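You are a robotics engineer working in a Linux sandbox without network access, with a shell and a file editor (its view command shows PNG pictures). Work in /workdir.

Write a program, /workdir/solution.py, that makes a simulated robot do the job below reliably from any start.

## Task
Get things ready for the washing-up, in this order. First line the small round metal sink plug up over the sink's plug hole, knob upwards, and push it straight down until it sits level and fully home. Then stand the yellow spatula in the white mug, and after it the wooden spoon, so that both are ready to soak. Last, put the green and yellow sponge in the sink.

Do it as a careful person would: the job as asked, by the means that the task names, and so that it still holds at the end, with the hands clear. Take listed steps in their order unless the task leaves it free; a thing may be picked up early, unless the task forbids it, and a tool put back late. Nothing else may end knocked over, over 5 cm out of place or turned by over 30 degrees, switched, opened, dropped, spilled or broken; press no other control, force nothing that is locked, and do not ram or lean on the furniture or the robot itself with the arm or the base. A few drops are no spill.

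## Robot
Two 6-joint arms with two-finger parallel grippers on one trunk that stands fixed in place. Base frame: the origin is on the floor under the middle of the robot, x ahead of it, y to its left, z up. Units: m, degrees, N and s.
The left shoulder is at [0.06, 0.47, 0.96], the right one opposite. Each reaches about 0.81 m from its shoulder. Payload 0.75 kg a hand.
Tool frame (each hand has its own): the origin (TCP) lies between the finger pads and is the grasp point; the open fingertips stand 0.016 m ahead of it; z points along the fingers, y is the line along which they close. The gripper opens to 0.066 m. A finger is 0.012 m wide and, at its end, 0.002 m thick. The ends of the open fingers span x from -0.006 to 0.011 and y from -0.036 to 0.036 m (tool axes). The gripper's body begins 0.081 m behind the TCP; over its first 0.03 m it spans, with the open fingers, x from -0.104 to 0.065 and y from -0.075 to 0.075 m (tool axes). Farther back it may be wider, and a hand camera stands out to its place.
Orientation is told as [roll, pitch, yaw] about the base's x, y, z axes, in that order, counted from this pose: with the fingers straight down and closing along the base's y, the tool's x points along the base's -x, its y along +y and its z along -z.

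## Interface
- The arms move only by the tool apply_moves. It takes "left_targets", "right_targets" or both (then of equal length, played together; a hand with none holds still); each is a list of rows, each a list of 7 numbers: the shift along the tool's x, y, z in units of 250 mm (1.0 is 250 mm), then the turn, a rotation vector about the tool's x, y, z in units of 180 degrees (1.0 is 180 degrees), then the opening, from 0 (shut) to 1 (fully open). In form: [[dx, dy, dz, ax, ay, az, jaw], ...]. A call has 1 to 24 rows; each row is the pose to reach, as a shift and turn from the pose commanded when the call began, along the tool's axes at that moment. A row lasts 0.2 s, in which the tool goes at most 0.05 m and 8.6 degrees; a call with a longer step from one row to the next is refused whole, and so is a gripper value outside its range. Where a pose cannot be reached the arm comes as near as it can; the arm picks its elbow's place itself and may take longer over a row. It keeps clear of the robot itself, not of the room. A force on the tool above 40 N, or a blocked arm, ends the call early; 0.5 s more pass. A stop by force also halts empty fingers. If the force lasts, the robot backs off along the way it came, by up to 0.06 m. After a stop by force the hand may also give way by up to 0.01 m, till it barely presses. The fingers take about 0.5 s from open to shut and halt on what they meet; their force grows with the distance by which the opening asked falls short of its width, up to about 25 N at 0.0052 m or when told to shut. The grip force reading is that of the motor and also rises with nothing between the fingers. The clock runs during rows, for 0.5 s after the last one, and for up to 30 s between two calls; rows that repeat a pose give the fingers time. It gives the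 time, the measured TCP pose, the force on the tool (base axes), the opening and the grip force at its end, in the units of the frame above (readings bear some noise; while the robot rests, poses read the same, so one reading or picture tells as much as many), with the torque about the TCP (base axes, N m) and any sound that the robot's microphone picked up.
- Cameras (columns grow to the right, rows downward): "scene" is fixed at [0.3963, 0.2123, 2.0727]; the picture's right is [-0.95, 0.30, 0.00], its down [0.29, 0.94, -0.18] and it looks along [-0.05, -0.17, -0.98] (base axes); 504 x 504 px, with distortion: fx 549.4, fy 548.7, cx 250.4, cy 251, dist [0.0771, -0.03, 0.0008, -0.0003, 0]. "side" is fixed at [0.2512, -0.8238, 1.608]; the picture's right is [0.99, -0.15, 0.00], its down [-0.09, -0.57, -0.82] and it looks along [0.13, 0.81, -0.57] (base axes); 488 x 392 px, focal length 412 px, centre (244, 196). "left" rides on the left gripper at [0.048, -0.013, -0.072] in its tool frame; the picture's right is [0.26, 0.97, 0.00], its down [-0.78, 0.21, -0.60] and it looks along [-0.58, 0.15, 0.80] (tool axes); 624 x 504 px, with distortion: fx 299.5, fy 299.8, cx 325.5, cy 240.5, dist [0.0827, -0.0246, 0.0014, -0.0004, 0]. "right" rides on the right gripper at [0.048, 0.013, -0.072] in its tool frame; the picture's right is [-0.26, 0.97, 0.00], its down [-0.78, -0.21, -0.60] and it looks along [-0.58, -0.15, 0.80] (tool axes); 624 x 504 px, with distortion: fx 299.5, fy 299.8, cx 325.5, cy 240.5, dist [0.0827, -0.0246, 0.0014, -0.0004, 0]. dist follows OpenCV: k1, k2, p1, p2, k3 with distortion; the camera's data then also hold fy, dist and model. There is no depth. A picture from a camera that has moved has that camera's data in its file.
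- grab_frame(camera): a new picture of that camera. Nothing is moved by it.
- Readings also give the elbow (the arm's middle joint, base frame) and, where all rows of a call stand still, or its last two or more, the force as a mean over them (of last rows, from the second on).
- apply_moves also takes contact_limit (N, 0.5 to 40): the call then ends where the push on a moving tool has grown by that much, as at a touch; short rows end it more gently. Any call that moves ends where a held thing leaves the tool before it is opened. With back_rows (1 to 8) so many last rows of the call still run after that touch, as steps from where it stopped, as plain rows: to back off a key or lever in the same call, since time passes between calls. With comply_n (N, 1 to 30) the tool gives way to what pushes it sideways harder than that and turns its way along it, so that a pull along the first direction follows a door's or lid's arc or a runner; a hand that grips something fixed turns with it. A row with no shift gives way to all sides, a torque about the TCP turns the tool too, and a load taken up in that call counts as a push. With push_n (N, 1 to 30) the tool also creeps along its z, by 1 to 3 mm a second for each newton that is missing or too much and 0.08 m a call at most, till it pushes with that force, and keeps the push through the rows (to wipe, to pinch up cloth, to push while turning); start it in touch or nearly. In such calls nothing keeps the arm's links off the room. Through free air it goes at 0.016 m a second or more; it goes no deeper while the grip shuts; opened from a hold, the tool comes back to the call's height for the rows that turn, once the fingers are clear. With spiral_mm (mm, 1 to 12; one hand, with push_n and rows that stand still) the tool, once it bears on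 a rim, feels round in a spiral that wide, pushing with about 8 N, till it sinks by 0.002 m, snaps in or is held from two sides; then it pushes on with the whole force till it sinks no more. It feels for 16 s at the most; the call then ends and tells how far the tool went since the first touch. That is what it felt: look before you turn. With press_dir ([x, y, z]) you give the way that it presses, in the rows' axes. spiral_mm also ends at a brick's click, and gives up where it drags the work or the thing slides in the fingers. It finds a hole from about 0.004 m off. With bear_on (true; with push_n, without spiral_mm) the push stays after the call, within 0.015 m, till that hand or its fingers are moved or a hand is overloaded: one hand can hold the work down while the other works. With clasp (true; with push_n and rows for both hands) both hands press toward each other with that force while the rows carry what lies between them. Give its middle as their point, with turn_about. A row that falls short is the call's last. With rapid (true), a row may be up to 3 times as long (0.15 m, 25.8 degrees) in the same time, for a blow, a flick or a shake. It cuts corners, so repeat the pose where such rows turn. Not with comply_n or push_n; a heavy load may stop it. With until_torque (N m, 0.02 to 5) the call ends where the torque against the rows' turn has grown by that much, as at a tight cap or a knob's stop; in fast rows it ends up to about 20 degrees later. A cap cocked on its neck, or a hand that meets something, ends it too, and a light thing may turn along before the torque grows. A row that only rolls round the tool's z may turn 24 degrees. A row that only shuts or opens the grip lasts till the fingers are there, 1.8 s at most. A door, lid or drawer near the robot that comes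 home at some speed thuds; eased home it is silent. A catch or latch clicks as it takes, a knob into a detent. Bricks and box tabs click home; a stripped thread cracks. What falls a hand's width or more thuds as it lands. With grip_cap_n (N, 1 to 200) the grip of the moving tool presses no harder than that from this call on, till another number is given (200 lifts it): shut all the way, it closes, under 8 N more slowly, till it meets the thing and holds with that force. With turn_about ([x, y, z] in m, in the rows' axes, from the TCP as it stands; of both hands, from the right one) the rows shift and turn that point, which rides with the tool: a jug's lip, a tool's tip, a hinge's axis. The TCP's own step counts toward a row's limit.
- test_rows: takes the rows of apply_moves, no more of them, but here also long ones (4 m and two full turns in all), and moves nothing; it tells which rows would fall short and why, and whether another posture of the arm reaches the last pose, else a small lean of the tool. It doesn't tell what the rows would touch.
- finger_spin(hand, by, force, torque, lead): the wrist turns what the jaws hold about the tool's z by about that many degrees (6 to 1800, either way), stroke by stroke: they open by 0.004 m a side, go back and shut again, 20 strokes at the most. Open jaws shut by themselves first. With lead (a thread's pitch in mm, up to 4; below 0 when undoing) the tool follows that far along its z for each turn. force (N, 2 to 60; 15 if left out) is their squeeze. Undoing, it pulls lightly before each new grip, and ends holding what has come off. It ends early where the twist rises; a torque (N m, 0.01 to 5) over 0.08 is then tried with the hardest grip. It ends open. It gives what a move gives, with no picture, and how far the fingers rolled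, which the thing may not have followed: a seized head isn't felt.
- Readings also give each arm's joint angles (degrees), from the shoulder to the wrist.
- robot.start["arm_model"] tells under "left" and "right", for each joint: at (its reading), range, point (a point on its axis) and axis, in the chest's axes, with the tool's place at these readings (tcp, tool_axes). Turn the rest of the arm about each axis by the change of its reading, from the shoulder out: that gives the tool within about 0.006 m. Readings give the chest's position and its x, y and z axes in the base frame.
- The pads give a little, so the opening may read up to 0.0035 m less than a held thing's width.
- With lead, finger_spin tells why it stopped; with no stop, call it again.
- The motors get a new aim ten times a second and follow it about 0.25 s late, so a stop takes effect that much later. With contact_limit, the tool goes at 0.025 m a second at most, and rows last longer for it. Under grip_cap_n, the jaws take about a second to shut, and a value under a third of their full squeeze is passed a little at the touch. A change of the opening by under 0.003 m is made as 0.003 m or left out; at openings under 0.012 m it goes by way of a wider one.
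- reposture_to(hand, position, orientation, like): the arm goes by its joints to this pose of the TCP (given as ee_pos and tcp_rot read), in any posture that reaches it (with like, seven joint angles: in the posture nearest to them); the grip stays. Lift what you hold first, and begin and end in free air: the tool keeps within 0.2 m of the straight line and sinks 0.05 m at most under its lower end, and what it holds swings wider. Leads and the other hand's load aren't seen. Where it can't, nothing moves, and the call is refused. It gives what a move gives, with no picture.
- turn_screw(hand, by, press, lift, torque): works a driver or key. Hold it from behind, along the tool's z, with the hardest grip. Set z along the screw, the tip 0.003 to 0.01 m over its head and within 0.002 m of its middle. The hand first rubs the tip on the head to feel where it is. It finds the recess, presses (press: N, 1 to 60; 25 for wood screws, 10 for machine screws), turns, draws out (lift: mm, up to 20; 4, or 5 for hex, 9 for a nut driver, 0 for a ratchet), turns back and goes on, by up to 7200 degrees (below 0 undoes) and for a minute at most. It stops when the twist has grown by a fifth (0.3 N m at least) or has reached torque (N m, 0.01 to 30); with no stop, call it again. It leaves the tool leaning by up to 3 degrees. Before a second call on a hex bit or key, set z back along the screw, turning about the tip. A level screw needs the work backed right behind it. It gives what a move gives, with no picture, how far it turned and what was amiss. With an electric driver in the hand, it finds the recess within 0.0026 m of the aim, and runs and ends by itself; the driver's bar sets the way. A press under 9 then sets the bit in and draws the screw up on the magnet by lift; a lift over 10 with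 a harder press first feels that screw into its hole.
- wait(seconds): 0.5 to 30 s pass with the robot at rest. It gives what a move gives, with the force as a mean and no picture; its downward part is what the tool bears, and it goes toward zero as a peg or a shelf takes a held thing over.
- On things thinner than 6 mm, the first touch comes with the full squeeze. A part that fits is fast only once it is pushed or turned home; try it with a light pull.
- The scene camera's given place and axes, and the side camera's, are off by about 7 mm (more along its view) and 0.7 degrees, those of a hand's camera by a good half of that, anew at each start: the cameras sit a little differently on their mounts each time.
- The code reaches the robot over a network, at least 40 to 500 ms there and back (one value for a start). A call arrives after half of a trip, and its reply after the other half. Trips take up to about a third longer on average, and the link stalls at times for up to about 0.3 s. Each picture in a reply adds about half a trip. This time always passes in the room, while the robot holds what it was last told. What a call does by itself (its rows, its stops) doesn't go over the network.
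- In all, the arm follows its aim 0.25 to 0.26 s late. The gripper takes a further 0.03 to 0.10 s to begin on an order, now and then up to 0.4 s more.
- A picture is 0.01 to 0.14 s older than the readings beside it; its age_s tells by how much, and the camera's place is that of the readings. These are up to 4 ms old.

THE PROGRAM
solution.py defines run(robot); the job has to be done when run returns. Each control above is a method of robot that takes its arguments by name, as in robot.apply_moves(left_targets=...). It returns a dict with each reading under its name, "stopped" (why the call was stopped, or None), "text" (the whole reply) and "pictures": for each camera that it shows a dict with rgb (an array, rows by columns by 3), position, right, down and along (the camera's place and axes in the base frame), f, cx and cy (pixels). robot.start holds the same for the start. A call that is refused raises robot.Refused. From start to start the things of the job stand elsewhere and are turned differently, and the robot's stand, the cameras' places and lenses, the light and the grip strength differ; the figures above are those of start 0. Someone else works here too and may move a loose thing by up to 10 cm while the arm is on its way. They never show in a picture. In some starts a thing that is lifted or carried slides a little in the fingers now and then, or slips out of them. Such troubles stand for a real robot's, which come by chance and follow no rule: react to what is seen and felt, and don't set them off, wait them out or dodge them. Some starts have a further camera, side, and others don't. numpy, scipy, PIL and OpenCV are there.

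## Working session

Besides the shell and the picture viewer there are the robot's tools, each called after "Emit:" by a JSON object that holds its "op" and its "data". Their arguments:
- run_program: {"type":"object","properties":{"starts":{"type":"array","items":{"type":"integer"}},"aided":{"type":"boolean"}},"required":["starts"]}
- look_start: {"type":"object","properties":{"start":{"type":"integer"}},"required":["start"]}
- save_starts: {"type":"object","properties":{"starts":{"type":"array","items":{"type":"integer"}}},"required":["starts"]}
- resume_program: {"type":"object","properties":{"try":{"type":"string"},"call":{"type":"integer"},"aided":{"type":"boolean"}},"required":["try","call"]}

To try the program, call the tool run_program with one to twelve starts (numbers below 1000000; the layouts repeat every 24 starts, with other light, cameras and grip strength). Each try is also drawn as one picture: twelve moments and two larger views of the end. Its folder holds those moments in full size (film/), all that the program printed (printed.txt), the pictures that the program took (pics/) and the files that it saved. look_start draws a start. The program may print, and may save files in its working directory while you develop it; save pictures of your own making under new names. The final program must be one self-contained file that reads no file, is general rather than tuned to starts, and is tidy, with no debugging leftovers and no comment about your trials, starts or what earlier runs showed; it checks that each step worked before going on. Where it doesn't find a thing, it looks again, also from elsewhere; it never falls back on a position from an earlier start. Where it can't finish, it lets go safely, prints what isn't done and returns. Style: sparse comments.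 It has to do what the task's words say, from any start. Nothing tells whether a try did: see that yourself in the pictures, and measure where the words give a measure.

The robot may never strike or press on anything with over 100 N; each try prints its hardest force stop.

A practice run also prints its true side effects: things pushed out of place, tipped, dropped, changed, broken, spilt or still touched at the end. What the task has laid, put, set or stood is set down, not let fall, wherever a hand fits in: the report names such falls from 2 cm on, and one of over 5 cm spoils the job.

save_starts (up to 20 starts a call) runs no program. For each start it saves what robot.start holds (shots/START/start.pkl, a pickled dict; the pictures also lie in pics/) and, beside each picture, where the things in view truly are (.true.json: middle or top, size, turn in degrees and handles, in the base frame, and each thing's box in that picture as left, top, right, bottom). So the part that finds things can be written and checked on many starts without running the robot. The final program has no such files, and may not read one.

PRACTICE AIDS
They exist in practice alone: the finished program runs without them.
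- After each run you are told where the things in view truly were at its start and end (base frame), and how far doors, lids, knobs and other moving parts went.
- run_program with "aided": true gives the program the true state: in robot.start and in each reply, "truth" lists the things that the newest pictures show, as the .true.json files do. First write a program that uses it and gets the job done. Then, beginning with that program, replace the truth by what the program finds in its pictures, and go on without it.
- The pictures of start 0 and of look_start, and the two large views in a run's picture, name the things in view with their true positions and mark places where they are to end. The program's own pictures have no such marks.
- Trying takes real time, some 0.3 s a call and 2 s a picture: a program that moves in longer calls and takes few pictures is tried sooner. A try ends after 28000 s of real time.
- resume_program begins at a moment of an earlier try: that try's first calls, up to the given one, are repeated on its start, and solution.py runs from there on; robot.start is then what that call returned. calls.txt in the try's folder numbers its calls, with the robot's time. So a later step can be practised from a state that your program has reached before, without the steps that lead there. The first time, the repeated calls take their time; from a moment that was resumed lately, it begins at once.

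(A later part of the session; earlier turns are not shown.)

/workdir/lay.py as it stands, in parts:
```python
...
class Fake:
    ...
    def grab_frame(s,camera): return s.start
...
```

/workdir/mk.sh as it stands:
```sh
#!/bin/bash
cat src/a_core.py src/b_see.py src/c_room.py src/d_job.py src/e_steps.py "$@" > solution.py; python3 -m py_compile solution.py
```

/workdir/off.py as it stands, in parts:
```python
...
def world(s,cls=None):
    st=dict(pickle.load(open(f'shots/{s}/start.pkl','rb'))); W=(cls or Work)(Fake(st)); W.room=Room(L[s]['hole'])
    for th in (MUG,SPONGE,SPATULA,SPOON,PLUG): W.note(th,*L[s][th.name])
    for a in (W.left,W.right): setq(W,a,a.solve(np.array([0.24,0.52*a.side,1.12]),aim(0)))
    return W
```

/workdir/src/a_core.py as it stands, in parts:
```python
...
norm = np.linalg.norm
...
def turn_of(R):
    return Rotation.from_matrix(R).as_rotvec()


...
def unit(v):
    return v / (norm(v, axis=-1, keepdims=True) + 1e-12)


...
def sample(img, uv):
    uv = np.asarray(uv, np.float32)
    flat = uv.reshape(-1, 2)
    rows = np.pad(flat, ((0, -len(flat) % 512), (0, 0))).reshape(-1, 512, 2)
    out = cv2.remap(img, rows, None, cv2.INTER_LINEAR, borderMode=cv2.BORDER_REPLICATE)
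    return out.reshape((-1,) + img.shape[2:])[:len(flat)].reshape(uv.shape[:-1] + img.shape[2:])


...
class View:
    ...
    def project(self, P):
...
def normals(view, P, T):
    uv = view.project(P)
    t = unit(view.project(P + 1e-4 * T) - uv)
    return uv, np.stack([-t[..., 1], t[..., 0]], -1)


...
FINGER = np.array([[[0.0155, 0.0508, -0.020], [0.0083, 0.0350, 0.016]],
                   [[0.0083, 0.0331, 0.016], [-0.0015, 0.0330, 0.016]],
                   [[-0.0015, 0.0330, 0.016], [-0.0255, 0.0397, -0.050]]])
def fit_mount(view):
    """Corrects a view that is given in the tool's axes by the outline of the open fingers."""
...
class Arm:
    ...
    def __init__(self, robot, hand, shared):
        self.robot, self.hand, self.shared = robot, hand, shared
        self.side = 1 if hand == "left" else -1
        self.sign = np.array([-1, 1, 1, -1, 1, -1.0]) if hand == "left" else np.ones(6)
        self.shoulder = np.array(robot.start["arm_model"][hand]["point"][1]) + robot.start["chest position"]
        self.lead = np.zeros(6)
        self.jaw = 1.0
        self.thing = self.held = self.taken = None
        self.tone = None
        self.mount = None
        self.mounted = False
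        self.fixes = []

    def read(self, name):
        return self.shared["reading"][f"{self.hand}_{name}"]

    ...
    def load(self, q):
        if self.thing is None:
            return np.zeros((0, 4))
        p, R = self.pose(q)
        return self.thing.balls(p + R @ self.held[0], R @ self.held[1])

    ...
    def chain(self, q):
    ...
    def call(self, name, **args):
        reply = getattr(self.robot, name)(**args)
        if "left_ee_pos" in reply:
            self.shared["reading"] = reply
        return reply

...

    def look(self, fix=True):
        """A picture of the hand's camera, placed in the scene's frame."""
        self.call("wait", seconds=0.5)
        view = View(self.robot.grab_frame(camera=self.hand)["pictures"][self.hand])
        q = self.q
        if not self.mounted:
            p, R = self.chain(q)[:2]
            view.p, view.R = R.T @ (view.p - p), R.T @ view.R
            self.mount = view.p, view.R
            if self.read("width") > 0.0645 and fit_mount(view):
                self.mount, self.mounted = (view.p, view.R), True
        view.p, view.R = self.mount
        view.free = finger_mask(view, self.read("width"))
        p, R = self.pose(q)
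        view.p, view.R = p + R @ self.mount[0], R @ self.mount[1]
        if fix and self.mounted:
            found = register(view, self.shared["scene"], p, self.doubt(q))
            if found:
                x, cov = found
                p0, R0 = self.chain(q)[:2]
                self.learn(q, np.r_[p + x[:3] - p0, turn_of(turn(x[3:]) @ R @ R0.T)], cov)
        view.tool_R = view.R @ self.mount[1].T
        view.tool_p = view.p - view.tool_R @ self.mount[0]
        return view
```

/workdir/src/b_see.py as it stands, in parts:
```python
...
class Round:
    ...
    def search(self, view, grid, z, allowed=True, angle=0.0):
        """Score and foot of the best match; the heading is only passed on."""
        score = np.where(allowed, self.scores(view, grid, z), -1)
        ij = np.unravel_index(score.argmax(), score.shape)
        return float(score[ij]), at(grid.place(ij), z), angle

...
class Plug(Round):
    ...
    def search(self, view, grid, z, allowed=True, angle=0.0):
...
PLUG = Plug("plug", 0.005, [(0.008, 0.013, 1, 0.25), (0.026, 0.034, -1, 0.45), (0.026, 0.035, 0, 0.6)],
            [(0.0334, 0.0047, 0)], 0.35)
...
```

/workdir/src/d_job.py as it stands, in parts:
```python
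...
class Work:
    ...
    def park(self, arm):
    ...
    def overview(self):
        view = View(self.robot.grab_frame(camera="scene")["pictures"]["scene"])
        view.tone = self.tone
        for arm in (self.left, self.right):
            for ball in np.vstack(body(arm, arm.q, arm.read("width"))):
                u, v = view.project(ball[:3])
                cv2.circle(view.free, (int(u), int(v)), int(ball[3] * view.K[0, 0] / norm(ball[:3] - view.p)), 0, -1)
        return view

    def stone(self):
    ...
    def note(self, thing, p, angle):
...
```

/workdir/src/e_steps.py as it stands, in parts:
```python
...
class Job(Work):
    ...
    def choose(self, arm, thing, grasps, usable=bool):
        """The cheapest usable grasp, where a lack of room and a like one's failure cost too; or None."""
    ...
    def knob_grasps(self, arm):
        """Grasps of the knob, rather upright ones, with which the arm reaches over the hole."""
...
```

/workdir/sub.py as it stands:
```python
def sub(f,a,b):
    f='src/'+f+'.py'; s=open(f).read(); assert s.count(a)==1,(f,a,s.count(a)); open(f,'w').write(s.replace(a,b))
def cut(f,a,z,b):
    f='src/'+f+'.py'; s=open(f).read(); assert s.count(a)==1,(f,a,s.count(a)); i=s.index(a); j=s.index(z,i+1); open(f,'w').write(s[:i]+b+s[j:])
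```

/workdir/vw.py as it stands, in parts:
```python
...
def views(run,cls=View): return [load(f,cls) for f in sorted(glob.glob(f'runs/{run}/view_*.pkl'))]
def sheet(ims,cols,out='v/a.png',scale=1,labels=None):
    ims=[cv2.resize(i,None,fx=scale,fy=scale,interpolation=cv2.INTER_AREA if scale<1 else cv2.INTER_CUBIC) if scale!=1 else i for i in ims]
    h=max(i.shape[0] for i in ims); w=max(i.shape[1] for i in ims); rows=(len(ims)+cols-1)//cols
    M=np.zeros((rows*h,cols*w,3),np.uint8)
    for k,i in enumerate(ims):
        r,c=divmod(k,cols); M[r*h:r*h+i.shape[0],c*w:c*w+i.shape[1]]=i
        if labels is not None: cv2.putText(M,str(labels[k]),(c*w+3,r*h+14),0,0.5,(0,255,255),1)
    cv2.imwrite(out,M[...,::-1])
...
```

View /workdir/runs/039_start82/film.png

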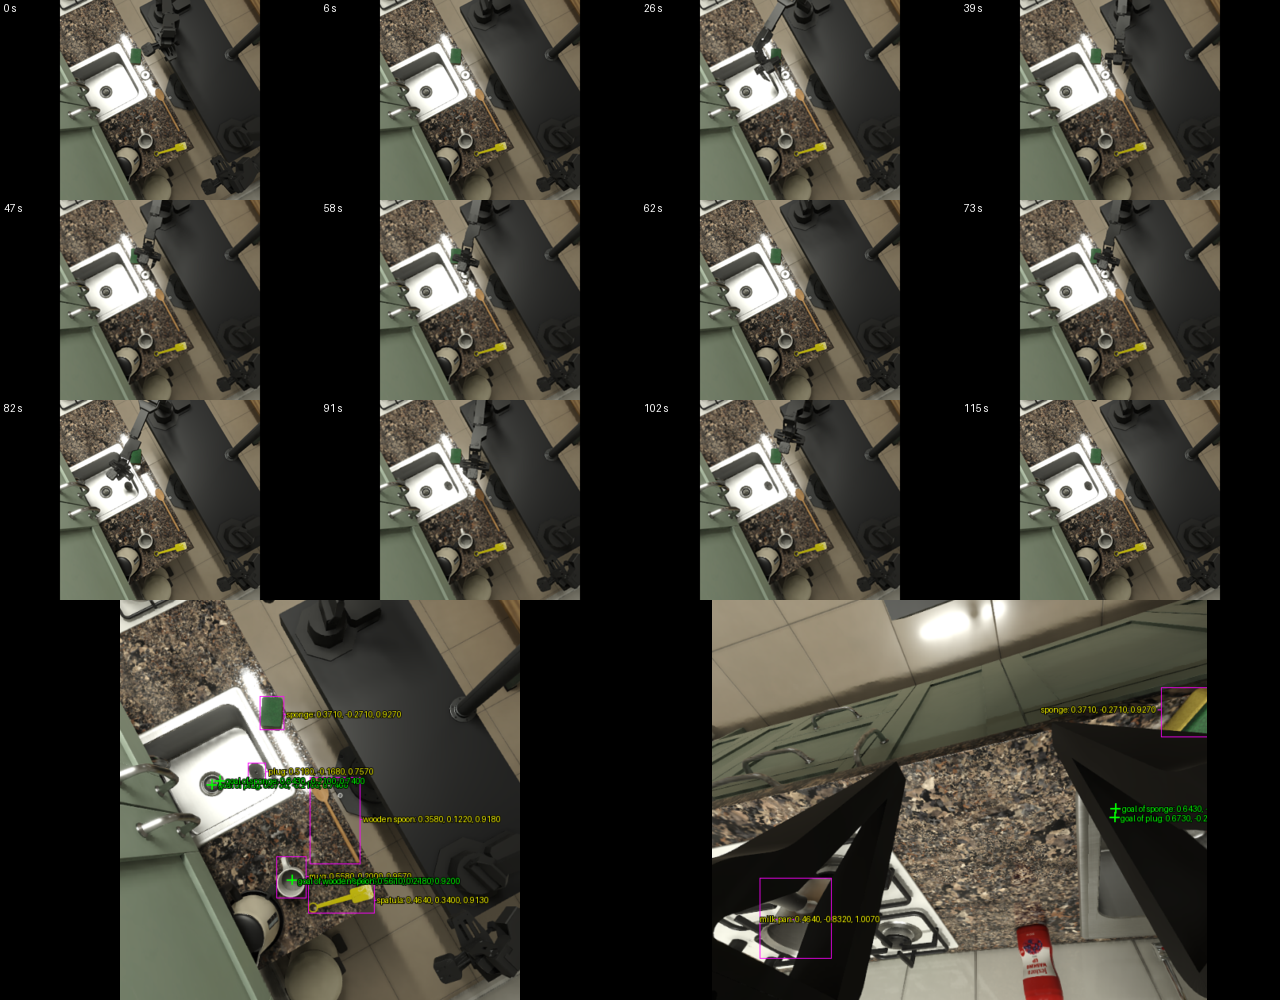

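```bash
cd /workdir && sed -n 38,100p runs/039_start84/log.txt | cut -c1-170; cat vw2.py
```

```text
   route right margin 0.000
    mv r 20.8 n 18 to [ 0.3245 -0.0226  1.0669] err [ 0.1  0.1 -1.6] 0.4 q [59 23 58  0 85  0] F [ -9 -17  -9] w 0.0659 
  view 1 right t 22.1  fixed True tcp [ 0.3184 -0.0382  1.0548] innov [ -6.2 -15.6 -12. ] [-0.1 -1.2  2.2]
   route right margin 0.000
    mv r 26.2 n 20 to [ 0.393  -0.1674  1.0236] err [ 1.5 -1.2 -2.2] 0.3 q [ 27   8  96  47  65 -83] F [15  8  2] w 0.0659 
  view 2 right t 27.5  fixed True tcp [ 0.3855 -0.1605  1.0273] innov [-7.5  6.9  3.7] [0.9 0.2 1.3]
   route right margin 0.000
    mv r 33.1 n 42 to [ 0.1664 -0.0319  1.0272] err [0.1 1.2 1.4] 0.4 q [ 92   8  95 -46  65  86] F [  2 -13  -4] w 0.0659 
  view 3 right t 34.4  fixed True tcp [ 0.1699 -0.0328  1.0309] innov [ 3.5 -0.8  3.6] [ 0.9 -0.8  0.8]
   route right margin 0.000
    mv r 38.3 n 20 to [ 0.2578 -0.1371  1.0255] err [-0.2 -2.  -0.4] 0.4 q [ 60 -16 123  -2  28   5] F [ 5 13  3] w 0.0659 
  view 4 right t 39.5  fixed True tcp [ 0.2583 -0.1365  1.0264] innov [0.6 0.6 0.9] [ 0.7 -0.1  0.2]
  view 5 scene
   search plug 0.76 [ 0.3164 -0.1777  0.91  ] 0
   refine plug [ 0.3213 -0.1774  0.91  ] 0 fits 0.54 seen 1.00
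   spot => True
   choose plug cost 0.0 p [0.0002 0.0002 0.0314] tilt 15 yaw 48 open 0.056
   grip right (0.056,) -> 0.056 force 0.0
   route right margin 0.000
    mv r 44.5 n 12 to [ 0.2959 -0.203   1.0772] err [-1.4  1.2  0.6] 0.5 q [49 -8 95  0 78  3] F [-9 -8 -8] w 0.056 
  view 6 right t 45.8  fixed True tcp [ 0.2969 -0.2102  1.0757] innov [ 0.9 -7.2 -1.5] [ 0.2 -0.1  0.1]
   search plug 0.53 [ 0.3141 -0.1786  0.91  ] 0
   refine plug [ 0.3138 -0.1794  0.9128] 0 fits 0.92 seen 1.00
   confirm => True
    mv r 48.2 n 5 to [ 0.3037 -0.1919  1.0018] err [ 0.  -1.1 -0.4] 0.5 q [ 50  -3 105   0  65   4] F [1 0 7] w 0.056 
  view 7 right t 49.5  fixed False tcp [ 0.3036 -0.1919  1.0014] innov [-0.1 -0.  -0.4] [-0.  0.  0.]
   search plug 0.55 [ 0.3146 -0.176   0.9128] 0
   refine plug [ 0.3141 -0.1766  0.9152] 0 fits 0.94 seen 1.00
   confirm => True
    mv r 51.5 n 2 to [ 0.3113 -0.1806  0.9661] err [ 0.5 -0.3  0.2] 0.2 q [ 50   1 107   0  58   5] F [1 1 7] w 0.056 
    mv r 53.1 n 1 to [ 0.3138 -0.1762  0.9452] err [-0.5  0.3 -0.3] 0.3 q [ 50   3 109   0  54   5] F [2 0 6] w 0.056 
   grip right (0,) -> 0.0 force 25.9
   grip right (0.056,) -> 0.0558 force 0.2
    mv r 58.1 n 4 to [ 0.3025 -0.1885  1.0126] err [0.6 0.8 2. ] 0.4 q [ 50  -4 103   0  66   5] F [ 2  1 -8] w 0.0558 
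   pick => FAILED
      TRUE plug (0.334, -0.143, 0.923) -125.0 0
  view 8 scene
   search plug 0.76 [ 0.3272 -0.1688  0.91  ] 0
   refine plug [ 0.3318 -0.1687  0.91  ] 0 fits 0.47 seen 1.00
   spot => True
   choose plug cost 0.8 p [0.0002 0.0002 0.0314] tilt 15 yaw 33 open 0.056
   grip right (0.056,) -> 0.0558 force 0.1
   route right margin 0.000
    mv r 61.5 n 4 to [ 0.302  -0.1891  1.0762] err [ 0.4 -0.9 -0.4] 0.1 q [53 -4 90 -5 80 23] F [-6 -9 -9] w 0.0558 
  view 9 right t 62.8  fixed True tcp [ 0.3045 -0.1926  1.0765] innov [ 2.5 -3.5  0.3] [0.3 0.2 0. ]
   search plug 0.52 [ 0.3259 -0.1693  0.91  ] 0
   refine plug [ 0.3244 -0.1705  0.9135] 0 fits 0.85 seen 1.00
   confirm => True
    mv r 65.2 n 5 to [ 0.3105 -0.1786  1.0024] err [-1.1  0.2 -0.4] 0.1 q [ 53   0 101  -5  66  24] F [1 1 7] w 0.0558 
  view 10 right t 66.5  fixed False tcp [ 0.3104 -0.1787  1.002 ] innov [-0.  -0.  -0.4] [-0.  0.  0.]
   search plug 0.58 [ 0.3245 -0.1671  0.9135] 0
   refine plug [ 0.3239 -0.1678  0.9148] 0 fits 0.79 seen 1.00
   confirm => True
    mv r 68.4 n 2 to [ 0.3207 -0.1715  0.9661] err [ 0.9 -1.1  0.6] 0.3 q [ 52   3 104  -6  60  25] F [0 2 7] w 0.0558 
    mv r 70.0 n 1 to [ 0.3234 -0.1675  0.9444] err [-0.7  0.2 -0.7] 0.4 q [ 52   6 105  -5  56  24] F [0 3 7] w 0.0558 
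      | stopped in row 2 (right hand): the held thing left the tool; the commanded pose is now the measured one
  STOP right 73.0 stopped in row 2 (right hand): the held thing left the tool; the commanded pose is now the measured one
   grip right (0,) -> 0.0 force 25.9
   grip right (0.056,) -> 0.0562 force 0.1
    mv r 76.5 n 4 to [ 0.307  -0.1748  1.015 ] err [-0.6  2.1  4.4] 0.8 q [54 -1 99 -5 68 24] F [ 2  0 -8] w 0.0562 
   pick => FAILED
      TRUE plug (0.335, -0.13, 0.925) -149.0 3
  view 11 scene
from vw import *
import vw
exec(open('src/b_see.py').read())
def overlay(v,P,size=400,pad=1.25,col=(255,0,255)):
    uv=v.project(P); c=(uv.max(0)+uv.min(0))/2; h=(uv.max(0)-uv.min(0)).max()/2*pad; k=size/2/h
    im=cv2.warpAffine(v.rgb,np.array([[k,0,size/2-c[0]*k],[0,k,size/2-c[1]*k]]),(size,size),flags=cv2.INTER_CUBIC)
    for u in (uv-c)*k+size/2: cv2.circle(im,(int(round(u[0])),int(round(u[1]))),1,col,-1)
    return im
def pts(K,p,a,v): return circles(p,K.rings)[0] if isinstance(K,Round) else K.outline(p+K.height*UP,rz(a),v)[0]
```

```bash
cd /workdir && sed -n 38,84p runs/039_start82/log.txt | cut -c1-150; cat off.py | head -60
```

```text
   route right margin 0.000
    mv r 21.0 n 17 to [ 0.36   -0.0286  1.0383] err [ 0.  -4.5  0.4] 0.6 q [56 15 79  1 56  0] F [-10 -16  -5] w 0.066 
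  view 1 right t 22.1  fixed True tcp [ 0.3519 -0.0208  1.0434] innov [-8.1  7.9  5.2] [ 1.3 -3.7  0.1]
   route right margin 0.000
    mv r 26.1 n 20 to [ 0.4401 -0.1371  1.0242] err [ 0.3  2.9 -1.9] 0.9 q [ 25  18  84  47  68 -81] F [-1  2  4] w 0.066 
  view 2 right t 27.3  fixed True tcp [ 0.4415 -0.1376  1.0207] innov [ 1.4 -0.5 -3.5] [-1.3  1.2  0.2]
   route right margin 0.000
    mv r 32.6 n 39 to [0.2248 0.0058 1.0241] err [ 2.2 -0.2 -1.8] 0.5 q [ 83  15  88 -42  65  78] F [ 3 21  2] w 0.066 
  view 3 right t 33.8  fixed True tcp [0.2243 0.0061 1.0246] innov [-0.5  0.3  0.5] [ 0.1 -0.1 -0. ]
   route right margin 0.000
    mv r 37.5 n 20 to [ 0.3072 -0.1013  1.0269] err [-1.1  0.2  1.2] 0.3 q [ 53  -6 115   6  30  -5] F [ 9 13  3] w 0.066 
  view 4 right t 38.7  fixed True tcp [ 0.3063 -0.1017  1.0273] innov [-0.9 -0.4  0.5] [0.2 0.1 0.1]
  view 5 scene
   search plug 0.68 [ 0.3765 -0.1425  0.91  ] 0
   refine plug [ 0.3809 -0.1431  0.91  ] 0 fits 0.60 seen 1.00
   spot => True
   choose plug cost 0.0 p [-0.0018 -0.0019  0.031 ] tilt 33 yaw 46 open 0.056
   grip right (0.056,) -> 0.056 force 0.0
   route right margin 0.000
    mv r 42.8 n 5 to [ 0.325  -0.1984  1.0586] err [-0.5  1.   0.1] 0.3 q [ 44 -15 112   3  53  -2] F [  1   1 -10] w 0.056 
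  view 6 right t 44.0  fixed True tcp [ 0.326  -0.1985  1.0593] innov [ 0.9 -0.1  0.7] [-0.1 -0.1 -0. ]
   search plug 0.51 [ 0.3744 -0.143   0.91  ] 0
   refine plug [ 0.3736 -0.1441  0.9121] 0 fits 0.85 seen 1.00
   confirm => True
    mv r 46.6 n 5 to [ 0.3486 -0.1696  0.9966] err [-0.3 -0.1  3.2] 0.4 q [ 44  -5 115   3  40  -2] F [2 0 8] w 0.056 
    mv r 47.8 n 1 to [ 0.3491 -0.1687  0.9926] err [ 0.2  0.8 -0.7] 0.2 q [ 44  -5 115   4  40  -2] F [1 2 7] w 0.056 
  view 7 right t 48.9  fixed False tcp [ 0.349  -0.1688  0.9922] innov [-0.1 -0.1 -0.4] [-0.  0.  0.]
   search plug 0.48 [ 0.3737 -0.1441  0.9121] 0
   refine plug [ 0.3737 -0.1441  0.9126] 0 fits 0.68 seen 1.00
   confirm => True
    mv r 50.7 n 2 to [ 0.3622 -0.1531  0.9599] err [-1.9  0.7 -0.4] 0.3 q [ 44   1 114   3  34  -2] F [-11  -9   0] w 0.056 
    mv r 52.0 n 1 to [ 0.3645 -0.1529  0.9613] err [0.4 0.9 0.9] 0.5 q [ 44   2 114   3  35  -2] F [-12  -9  -4] w 0.056 
    mv r 53.4 n 1 to [ 0.3733 -0.1469  0.9418] err [ 1.3 -0.9 -0.7] 0.8 q [ 44   5 113   3  32  -2] F [-10 -11   0] w 0.056 
   grip right (0,) -> 0.019 force 26.1
      | stopped in row 5 (right hand): the held thing left the tool; the commanded pose is now the measured one
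  STOP right 58.3 stopped in row 5 (right hand): the held thing left the tool; the commanded pose is now the measured one
    mv r 58.3 n 3 to [ 0.3737 -0.1463  0.9836] err [-0.9 -0.6 -3.8] 0.9 q [ 44   2 108   3  40  -2] F [-3 -4 -3] w 0.0 stopped in row 5 (right hand): 
   pick => FAILED
      TRUE plug (0.374, -0.144, 0.923) -97.0 0
  view 8 scene
   search plug 0.31 [ 0.3736 -0.1443  0.91  ] 0
   spot => FAILED
   route right margin 0.000
    mv r 62.1 n 16 to [ 0.2401 -0.5172  1.1184] err [-0.   2.7 -1.6] 0.2 q [-14 -30 107   4 106 -15] F [ 2  1 -9] w 0.0 
  view 9 scene
   search plug 0.65 [ 0.3727 -0.1476  0.91  ] 0
   refine plug [ 0.3794 -0.1472  0.91  ] 0 fits 0.56 seen 1.00
import sys,pickle,json,types,os
import numpy as np
np.set_printoptions(precision=4,suppress=True,linewidth=220)
exec(''.join(open(f'src/{f}.py').read() for f in ('a_core','b_see','c_room','d_job','e_steps') if os.path.exists(f'src/{f}.py')))
L=pickle.load(open('lay.pkl','rb'))
class Fake:
    def __init__(s,st): s.start=st
def setq(W,arm,q):
    r=W.shared['reading']; r[arm.hand+'_joint angles']=list(np.insert(np.degrees(q*arm.sign),2,0)); r[arm.hand+'_ee_pos']=arm.chain(q)[0]
def world(s,cls=None):
    st=dict(pickle.load(open(f'shots/{s}/start.pkl','rb'))); W=(cls or Work)(Fake(st)); W.room=Room(L[s]['hole'])
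    for th in (MUG,SPONGE,SPATULA,SPOON,PLUG): W.note(th,*L[s][th.name])
    for a in (W.left,W.right): setq(W,a,a.solve(np.array([0.24,0.52*a.side,1.12]),aim(0)))
    return W
```

```bash
cd /workdir && cat vw.py; grep -h -E "refine plug \[" runs/03[6-9]*/log.txt | awk '{print $0}' | python3 -c "
import sys,re,numpy as np
z=[float(re.search(r'\[([^\]]*)\]',l).group(1).split()[2]) for l in sys.stdin]
z=np.array([a for a in z if a>0.9 and abs(a-0.91)>1e-5]); print(len(z),np.percentile(z,[1,5,25,50,75,95,99]))"; ls runs/039_start84 | head -50
```

```text
import sys,pickle,glob; sys.path.insert(0,'src')
from a_core import *
np.set_printoptions(precision=4,suppress=True,linewidth=200)
def load(f,cls=View):
    d=pickle.load(open(f,'rb')); v=cls.__new__(cls); v.__dict__.update(d)
    if v.rgb.ndim<3: v.rgb=cv2.imdecode(v.rgb,1); v.free=np.unpackbits(v.free)[:v.h*v.w].reshape(v.h,v.w)
    v.free=v.free.astype(np.float32); v.grey=blur(v.rgb.mean(2),0.7); return v
def views(run,cls=View): return [load(f,cls) for f in sorted(glob.glob(f'runs/{run}/view_*.pkl'))]
def sheet(ims,cols,out='v/a.png',scale=1,labels=None):
    ims=[cv2.resize(i,None,fx=scale,fy=scale,interpolation=cv2.INTER_AREA if scale<1 else cv2.INTER_CUBIC) if scale!=1 else i for i in ims]
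    h=max(i.shape[0] for i in ims); w=max(i.shape[1] for i in ims); rows=(len(ims)+cols-1)//cols
    M=np.zeros((rows*h,cols*w,3),np.uint8)
    for k,i in enumerate(ims):
        r,c=divmod(k,cols); M[r*h:r*h+i.shape[0],c*w:c*w+i.shape[1]]=i
        if labels is not None: cv2.putText(M,str(labels[k]),(c*w+3,r*h+14),0,0.5,(0,255,255),1)
    cv2.imwrite(out,M[...,::-1])
def ortho(v,o,ex,ey,xr,yr,res,g=0.01,gam=1.0):
    xs=np.arange(xr[0],xr[1],res); ys=np.arange(yr[0],yr[1],res); X,Y=np.meshgrid(xs,ys)
    P=np.array(o)+X[...,None]*np.array(ex)+Y[...,None]*np.array(ey)
    im=cv2.remap(v.rgb,v.project(P).astype(np.float32),None,cv2.INTER_CUBIC); im=((im/255)**gam*255).astype(np.uint8); o2=im.copy()
    for k in range(int(np.ceil(xr[0]/g)),int(xr[1]/g)+1):
        c=int(round((k*g-xr[0])/res)); cv2.line(o2,(c,0),(c,len(ys)),(0,0,255) if k else (255,0,0)); 
        if k%2==0: cv2.putText(im,str(round(k*g*1000)),(c+1,10),0,0.35,(255,0,255))
    for k in range(int(np.ceil(yr[0]/g)),int(yr[1]/g)+1):
        c=int(round((k*g-yr[0])/res)); cv2.line(o2,(0,c),(len(xs),c),(0,0,255) if k else (255,0,0))
        if k%2==0: cv2.putText(im,str(round(k*g*1000)),(0,c-1),0,0.35,(255,0,255))
    return cv2.addWeighted(im,0.75,o2,0.25,0)
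import json
def shot(s,cam='scene',cls=View):
    st=pickle.load(open(f'shots/{s}/start.pkl','rb')); v=cls(st['pictures'][cam]); T={}
    for c in ('side','left','right','scene'):
        try: T.update({t['name']:t for t in json.load(open(f'shots/{s}/pics/000_{c}.true.json'))['things']})
        except FileNotFoundError: pass
    return v,T
def pos(t): return np.array(t.get('centre',t.get('top')))
106 [0.908715 0.909225 0.9113   0.9121   0.913575 0.916075 0.9172  ]
calls.txt
film
film.png
log.txt
mv.pkl
pics
printed.txt
solution.py
view_000.pkl
view_001.pkl
view_002.pkl
view_003.pkl
view_004.pkl
view_005.pkl
view_006.pkl
view_007.pkl
view_008.pkl
view_009.pkl
view_010.pkl
view_011.pkl
view_012.pkl
view_013.pkl
view_014.pkl
view_015.pkl
view_016.pkl
view_017.pkl
view_018.pkl
view_019.pkl
view_020.pkl
view_021.pkl
view_022.pkl
view_023.pkl
view_024.pkl
view_025.pkl
```

```bash
cd /workdir && cat > z1.py <<'E'
from vw2 import *
import glob
V=views('039_start84')
for r in sorted(glob.glob('runs/039_*'))+sorted(glob.glob('runs/037_*')):
    v=load(r+'/view_001.pkl')
    print(r[5:], 'mount', np.round(v.tool_R.T@(v.p-v.tool_p)*1000,1), np.round(np.degrees(turn_of(v.tool_R.T@v.R)),1))
ims=[]
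for k in (1,6,7,10):
    v=V[k]; im=v.rgb.copy()
    if k==1:
        for side in (1,-1):
            for a,b in FINGER*[1,side,1]:
                P=a+(b-a)*np.linspace(0,1,12)[:,None]
                for u in v.project(v.tool_p+P@v.tool_R.T): cv2.circle(im,(int(u[0]),int(u[1])),1,(255,0,255),-1)
    ims.append(im)
sheet(ims,2,labels=[1,6,7,10])
E
python3 z1.py
```

```text
039_start76 mount [ 51.7  13.6 -74.5] [-25.9 -33.  101.1]
039_start77 mount [ 47.    8.4 -71.4] [-25.7 -33.6 100.9]
039_start78 mount [ 48.7  11.  -71.5] [-25.7 -33.3 101.3]
039_start79 mount [ 49.4  12.  -69.3] [-25.9 -33.4 100.8]
039_start80 mount [ 38.8  14.1 -64.6] [-25.6 -33.5 101. ]
039_start81 mount [ 50.5   8.8 -72.4] [-26.1 -33.1 100.9]
039_start82 mount [ 49.7  12.6 -74.7] [-25.2 -34.  100.9]
039_start83 mount [ 46.   10.1 -71.5] [-25.7 -33.3 100.9]
039_start84 mount [ 51.9  10.5 -87.9] [-25.7 -32.4  99.3]
039_start85 mount [ 51.5  18.1 -70.6] [-25.  -33.  100.9]
039_start86 mount [ 52.4  16.6 -77. ] [-25.5 -33.  100.8]
039_start87 mount [ 43.8   9.5 -68.2] [-25.5 -33.7 100.6]
037_start60 mount [ 48.8  11.3 -71.2] [-26.1 -32.9 100.3]
037_start61 mount [ 46.3  14.5 -69.6] [-25.8 -33.4 101. ]
037_start62 mount [ 51.4  16.2 -78.6] [-25.8 -33.5 100.8]
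037_start63 mount [ 48.3  13.9 -74.1] [-25.7 -33.4 100.7]
037_start64 mount [ 43.4  11.  -71.2] [-26.  -33.6 100.6]
037_start65 mount [ 52.1  12.4 -74.9] [-25.6 -33.9 100.6]
037_start66 mount [ 45.2  10.9 -69.3] [-25.9 -33.5 100.4]
037_start67 mount [ 43.8  10.5 -73.9] [-25.3 -33.4 100.8]
037_start68 mount [ 46.6  16.1 -69.2] [-25.4 -33.5 101. ]
037_start69 mount [ 49.7  14.2 -73.3] [-25.7 -33.1 101.2]
037_start70 mount [ 44.7   9.8 -71.6] [-25.6 -33.3 100.8]
037_start71 mount [ 45.9  11.9 -65.3] [-25.9 -33.6 101. ]
```

View /workdir/v/a.png

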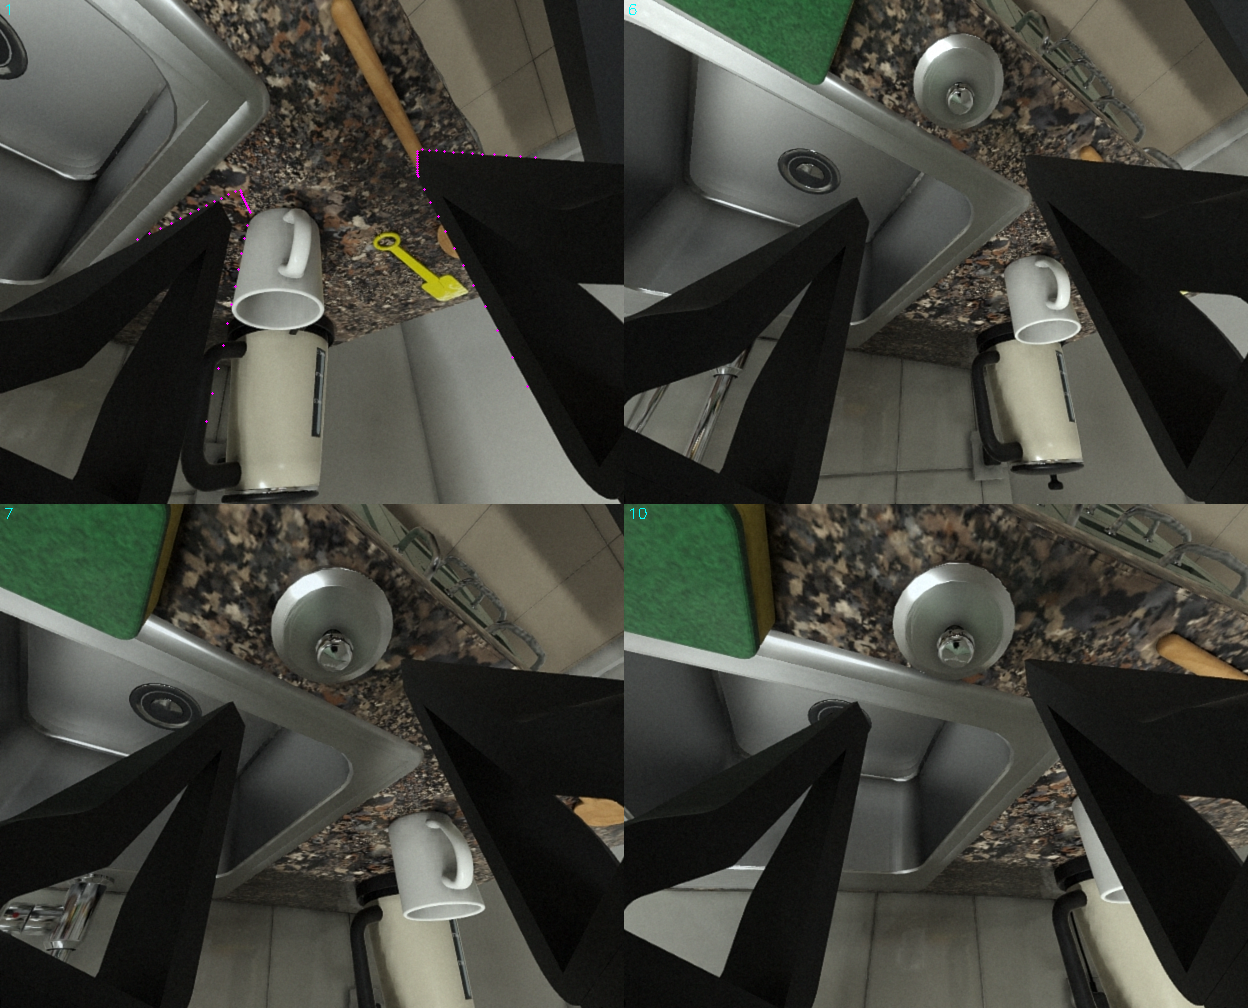

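```bash
cd /workdir && ls runs/039_start84/pics | head -8; cat runs/039_start84/pics/000_right.json; echo; cat > z2.py <<'E'
from vw2 import *
import glob,json,copy
from PIL import Image
def startview(r,hand):
    d=json.load(open(f'{r}/pics/000_{hand}.json')); d['rgb']=np.array(Image.open(f'{r}/pics/000_{hand}.png').convert('RGB')); return d
d=startview('runs/039_start84','right'); print({k:v for k,v in d.items() if k!='rgb'})
ims=[startview(r,h)['rgb'] for r in ('runs/039_start84','runs/039_start80','runs/039_start76') for h in ('left','right')]
sheet(ims,3,scale=0.6)
E
python3 z2.py
```

```text
000_left.json
000_left.png
000_right.json
000_right.png
000_scene.json
000_scene.png
000_side.json
000_side.png
{"position": [0.2541, -0.1746, 1.2646], "right": [0.2549, 0.967, -0.0069], "down": [0.7807, -0.2016, 0.5914], "along": [0.5704, -0.1561, -0.8063], "f": 299.5, "cx": 325.5, "cy": 240.5, "fy": 299.8, "dist": [0.0827, -0.0246, 0.0014, -0.0004, 0], "model": "radial", "age_s": 0.027}
{'position': [0.2541, -0.1746, 1.2646], 'right': [0.2549, 0.967, -0.0069], 'down': [0.7807, -0.2016, 0.5914], 'along': [0.5704, -0.1561, -0.8063], 'f': 299.5, 'cx': 325.5, 'cy': 240.5, 'fy': 299.8, 'dist': [0.0827, -0.0246, 0.0014, -0.0004, 0], 'model': 'radial', 'age_s': 0.027}
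```

View /workdir/v/a.png

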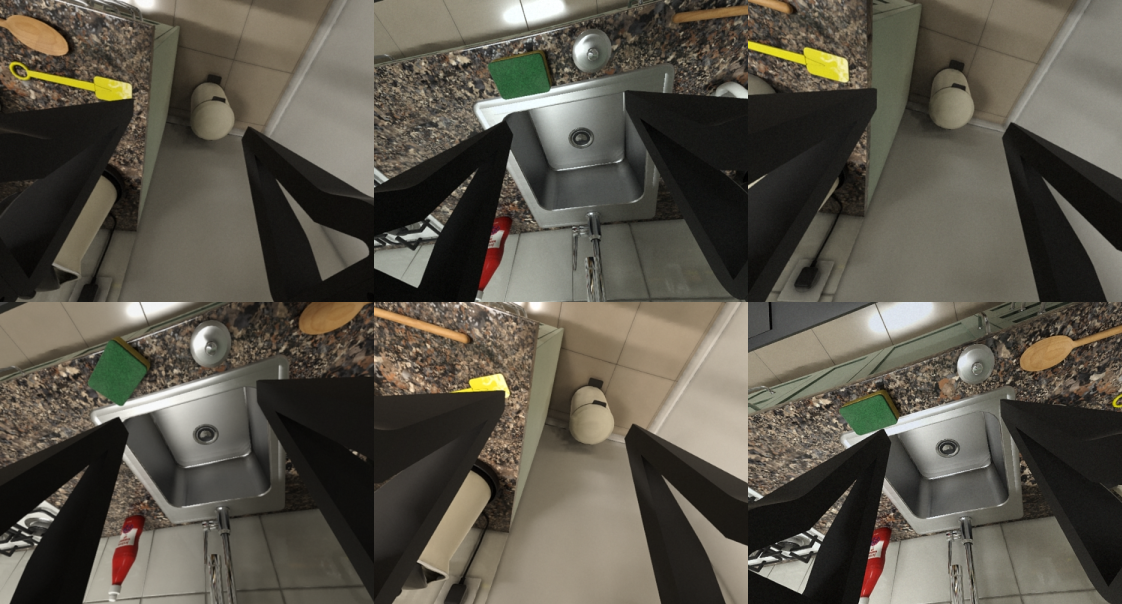

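```bash
cd /workdir && cat > z3.py <<'E'
from vw2 import *
import glob,json,copy,os
from PIL import Image
def startview(r,hand):
    d=json.load(open(f'{r}/pics/000_{hand}.json')); d['rgb']=np.array(Image.open(f'{r}/pics/000_{hand}.png').convert('RGB')); return View(d)
def nominal(v,hand):
    s=1 if hand=='right' else -1
    v.p=np.array([0.048,0.013*s,-0.072]); M=np.array([[-0.2588*s,0.9659,0],[-0.775,-0.2077*s,-0.597],[-0.5766,-0.1545*s,0.802]]).T
    u,_,w=np.linalg.svd(M); v.R=u@w; return v
out={}
for r in sorted(glob.glob('runs/03[3-9]_*')):
    fs=sorted(glob.glob(r+'/view_*.pkl'))
    if not fs or not os.path.exists(r+'/pics/000_left.json'): continue
    V=[load(f) for f in fs]
    for hand in ('left','right'):
        vs=[v for v in V if v.tag==hand and v.width>0.0645]
        if len(vs)<2: continue
        s=startview(r,hand)
        out[r[5:],hand]=dict(K=s.K,dist=s.dist,greys=[s.grey.astype(np.uint8)]+[v.grey.astype(np.uint8) for v in vs[:6]],widths=[v.width for v in vs[:6]],used=vs[0].tool_R.T@(vs[0].p-vs[0].tool_p))
pickle.dump(out,open('fingers.pkl','wb')); print(len(out))
E
python3 z3.py; ls -la fingers.pkl; df -h /workdir | tail -1
```

```text
96
-rw-r--r-- 1 agent agent 196622697 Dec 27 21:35 fingers.pkl
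/dev/vda        252G  6.6G   75G   9% /
```

```bash
cd /workdir && cat > z4.py <<'E'
from vw2 import *
D=pickle.load(open('fingers.pkl','rb'))
def mk(d,hand,grey):
    v=View.__new__(View); s=1 if hand=='right' else -1
    v.K,v.dist=d['K'],d['dist']; v.h,v.w=grey.shape; v.free=np.ones(grey.shape,np.float32); v.grey=grey.astype(np.float32)
    v.p=np.array([0.048,0.013*s,-0.072]); M=np.array([[-0.2588*s,0.9659,0],[-0.775,-0.2077*s,-0.597],[-0.5766,-0.1545*s,0.802]]).T
    u,_,w=np.linalg.svd(M); v.R=u@w; return v
TIPS=np.array([[0.0034,0.033,0.016],[0.0034,-0.033,0.016]])
res=[]
for (r,hand),d in D.items():
    g=d['greys']; row=[]
    for grey in (np.max(g,0),g[1],g[0],np.max(g[:2],0),np.max(g[:3],0)):
        v=mk(d,hand,grey); ok=fit_mount(v); row.append((ok,((TIPS-v.p)@v.R).mean(0)*1000))
    e=[norm(x[1]-row[0][1]) for x in row]; res.append(e)
    if max(e)>1.5 or not all(x[0] for x in row): print(r,hand,[int(x[0]) for x in row],np.round(e,1),'finger grey',int(np.median(np.max(g,0)[np.max(g,0)<50])))
print(np.percentile(res,[50,90,99],axis=0))
E
time python3 z4.py
```

```text
033_start40 right [1, 1, 1, 1, 1] [0.  4.3 4.1 4.2 4.2] finger grey 36
033_start41 left [1, 1, 1, 1, 1] [0.  2.7 2.8 2.8 2.8] finger grey 39
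033_start43 right [1, 1, 1, 1, 1] [0.  7.6 7.6 7.5 7.5] finger grey 39
033_start45 left [0, 1, 1, 1, 1] [0.  2.9 2.9 2.9 2.9] finger grey 42
033_start46 left [1, 1, 1, 1, 1] [0.  4.5 4.5 4.5 4.5] finger grey 39
033_start47 left [1, 1, 1, 1, 1] [0.  3.5 3.6 3.5 3.6] finger grey 38
036_start48 right [1, 1, 1, 1, 1] [0.  3.5 3.5 3.5 3.5] finger grey 38
036_start49 left [0, 1, 1, 1, 1] [0.  6.4 6.3 6.4 6.3] finger grey 39
036_start52 left [1, 1, 1, 1, 1] [0. 3. 3. 3. 3.] finger grey 37
036_start55 left [0, 1, 1, 1, 1] [ 0.  32.2 32.4 32.2 32.2] finger grey 47
036_start57 left [1, 1, 1, 1, 1] [0.  3.7 3.6 3.7 3.6] finger grey 38
036_start58 right [0, 1, 1, 1, 1] [ 0.  21.3 21.3 21.3 21.3] finger grey 25
037_start60 right [1, 0, 1, 1, 1] [0.  3.3 0.1 0.  0.1] finger grey 30
037_start62 left [0, 1, 1, 1, 1] [0.  6.9 6.9 6.9 6.9] finger grey 35
037_start63 left [0, 1, 1, 1, 1] [0.  0.2 0.2 0.2 0.2] finger grey 37
037_start68 left [0, 1, 1, 1, 1] [ 0.  11.3 11.3 11.2 11.2] finger grey 40
037_start69 left [0, 1, 1, 1, 1] [0.  7.7 7.5 7.6 7.6] finger grey 46
037_start70 left [0, 1, 1, 1, 1] [0.  4.5 4.5 4.5 4.5] finger grey 40
038_start60 right [1, 1, 1, 1, 1] [0.  1.9 0.1 0.1 0.1] finger grey 32
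038_start61 left [1, 1, 1, 1, 1] [0.  3.8 3.9 3.8 3.8] finger grey 38
038_start61 right [1, 1, 1, 1, 1] [0.  4.3 4.3 4.3 4.3] finger grey 43
038_start69 left [0, 1, 1, 1, 1] [ 0.  26.8 26.8 26.9 26.9] finger grey 46
038_start73 left [1, 1, 1, 1, 1] [0.  4.7 4.5 4.7 4.5] finger grey 36
039_start76 left [1, 1, 1, 1, 1] [0.  2.9 3.  3.  3. ] finger grey 42
039_start83 left [0, 1, 1, 1, 1] [0.  5.2 5.  5.  5. ] finger grey 40
039_start85 left [0, 1, 1, 1, 1] [0.  7.6 7.6 7.6 7.6] finger grey 41
[[ 0.      0.1243  0.0896  0.0925  0.0879]
 [ 0.      4.9354  4.7736  4.8469  4.7746]
 [ 0.     27.1171 27.0679 27.1343 27.1162]]
real	0m28.850s
user	0m23.984s
sys	0m5.620s
```

```bash
cd /workdir && cat > z5.py <<'E'
exec(open('z4.py').read().split('res=[]')[0])
P=[];T=[]
for side in (1,-1):
    for (a,b),t in zip(FINGER*[1,side,1],(np.linspace(.1,.9,14),np.linspace(.3,.8,5),np.linspace(.1,.9,14))):
        P+=list(a+(b-a)*t[:,None]); T+=[unit(b-a)*side]*len(t)
P,T=np.array(P),np.array(T); rows={0:[],1:[],2:[]}; dis=[]
for (r,hand),d in D.items():
    g=d['greys']; v=mk(d,hand,g[0]); fit_mount(v); uv,n=normals(v,P,T); tip=((TIPS-v.p)@v.R).mean(0)
    for k in rows:
        x=sample(g[k].astype(np.float32),uv-5*n); rows[k].append((np.median(x),np.percentile(x,85),np.median(sample(g[k].astype(np.float32),uv+5*n))))
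    for k in (1,2):
        w=mk(d,hand,g[k]); ok=fit_mount(w); dis.append((norm(((TIPS-w.p)@w.R).mean(0)-tip)*1000,ok,k))
for k in rows: print(k,np.percentile(rows[k],[0,5,50,95,100],axis=0).T)
dis=np.array(dis); print(np.sort(dis[dis[:,1]>0,0])[-12:], (dis[:,1]==0).sum(),len(dis))
E
python3 z5.py
```

```text
0 [[ 15.7949  18.6469  26.3677  34.9905  40.    ]
 [ 23.6279  26.      33.9701  46.4255  51.0908]
 [ 64.6562  73.1711  96.9128 124.026  151.3125]]
1 [[ 12.0479  18.8967  25.373   33.2628  39.0488]
 [ 20.4111  25.0241  33.0248  42.0137  46.0547]
 [ 56.1504  65.1707  85.9314 115.3005 134.7456]]
2 [[ 14.7559  17.0234  25.564   31.947   36.7344]
 [ 18.5881  22.2397  32.0951  41.0485  46.9531]
 [ 40.7539  74.1312 103.1558 147.3057 176.3125]]
[0.1665 0.1686 0.1798 0.1837 0.1837 0.187  0.2048 0.2198 0.2199 0.2529 0.2809 1.9009] 7 192
```

```bash
cd /workdir && rm fingers.pkl && python3 - <<'E'
from sub import *
sub('a_core',"""        self.mounted = False
        self.fixes = []
""","""        self.mounted = False
        self.sightings = []
        self.fixes = []
""")
cut('a_core','    def look(self, fix=True):','        view.p, view.R = self.mount\n','''    def mount_by(self, view):
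        """The camera's place on the hand is settled once two pictures of the fingers agree on it."""
        p, R = self.chain(self.q)[:2]
        view.p, view.R = R.T @ (view.p - p), R.T @ view.R
        self.mount = self.mount or (view.p, view.R)
        if self.read("width") > 0.0645 and fit_mount(view):
            self.mount, tcp = (view.p, view.R), -view.p @ view.R
            self.mounted = any(norm(tcp - other) < 0.0008 for other in self.sightings)
            self.sightings.append(tcp)

    def look(self, fix=True):
        """A picture of the hand's camera, placed in the scene's frame."""
        self.call("wait", seconds=0.5)
        view = View(self.robot.grab_frame(camera=self.hand)["pictures"][self.hand])
        q = self.q
        if not self.mounted:
            self.mount_by(view)
''')
sub('d_job',"""        for arm in (self.left, self.right):
            self.park(arm)
        for _ in range(3):
""","""        for arm in (self.left, self.right):
            arm.look(False)
            self.park(arm)
            arm.look(False)
        for _ in range(3):
""")
E
cat > z6.py <<'E'
from off import *
for s in (1,5,9):
    W=world(s,Job); hole=W.room.hole; arm=W.right; print('hole',hole)
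    for x in np.arange(-0.17,0.101,0.03):
        row=''
        for y in np.arange(-0.12,0.121,0.02):
            W.note(PLUG,hole+[x,y,0],0.0)
            g=W.choose(arm,PLUG,W.knob_grasps(arm))
            row+=' %4s'%('-' if g is None else '%.1f'%g.cost)
        print('%.2f'%x,row)
E
python3 z6.py
```

```text
hole [ 0.673 -0.161  0.74 ]
-0.17     -    -    -    -    -    -    -    -    -    -    -    -    -
-0.14     -    -    -    -    -    -  4.5  3.8  3.8  3.8    -    -    -
-0.11     -    -    -    -    -    -    -  3.8  3.0  3.0  3.6  2.2    -
-0.08     -    -    -    -    -    -  1.5  2.2  2.2  2.2  2.2  1.5    -
-0.05     -  3.0  3.0  3.0  3.0  0.0  0.8  1.5  1.5  1.5  0.8  1.4    -
-0.02     -  3.6  2.2  1.5  0.8  0.0  0.0  0.0  0.8  0.0  0.6    -    -
0.01     -    -  2.9  1.5  0.8  0.8  0.0  0.0    -    -    -    -    -
0.04     -    -    -  0.8  1.4    -    -    -    -    -    -    -    -
0.07     -    -    -    -    -    -    -    -    -    -    -    -    -
0.10     -    -    -    -    -    -    -    -    -    -    -    -    -
hole [ 0.673 -0.26   0.74 ]
-0.17     -    -    -    -    -    -    -    -    -    -    -    -    -
-0.14     -    -    -    -    -  6.5  7.7  7.7  6.9  6.9  6.9  6.9    -
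-0.11     -  7.7  6.5  5.2  5.2  5.2  4.5  4.5  4.5  4.3  6.2  5.4    -
-0.08     -  6.9  6.3  5.1  4.5  4.5  2.2  2.2  2.2  2.9  4.0  4.7    -
-0.05     -  4.7  5.4  2.2  0.8  0.0  0.0  0.0  0.0  0.0  3.9  3.1    -
-0.02     -  4.7  4.7  2.2  0.8  0.0  0.0  0.0  0.0  0.0  3.1  3.1    -
0.01     -  4.7  4.7  2.2  0.8  0.0  0.0  0.0  0.0  0.6  3.1  3.1    -
0.04     -  4.7  3.3  2.7  1.4  0.6  1.2  1.8  2.4    -    -    -    -
0.07     -    -    -  3.1  2.4    -    -    -    -    -    -    -    -
0.10     -    -    -    -    -    -    -    -    -    -    -    -    -
hole [ 0.673 -0.21   0.74 ]
-0.17     -    -    -    -    -    -    -    -    -    -    -    -    -
-0.14     -    -    -    -    -  5.2  5.1  5.7  5.7  5.1  5.0  5.0    -
-0.11     -  6.5  5.2  5.2    -    -  4.5  3.8  3.8  3.8  3.6  4.2    -
-0.08     -  5.7  5.1  4.5  3.8  1.5  2.2  3.0  2.2  2.2  3.5  2.7    -
-0.05     -  4.2  3.6  3.0  3.0  3.0  0.8  0.8  0.8  0.8  2.7  1.2    -
-0.02     -  4.2  4.2  2.2  0.8  0.0  0.0  0.0  0.0  0.0  1.9  1.9    -
0.01     -  3.5  3.5  2.2  0.8  0.0  0.0  0.0  0.6  1.2    -    -    -
0.04     -    -  2.1  2.7  1.4  0.6  1.2    -    -    -    -    -    -
0.07     -    -    -    -    -    -    -    -    -    -    -    -    -
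0.10     -    -    -    -    -    -    -    -    -    -    -    -    -
```

```bash
cd /workdir && ./mk.sh src/dev.py
```

```text
(no output)
```

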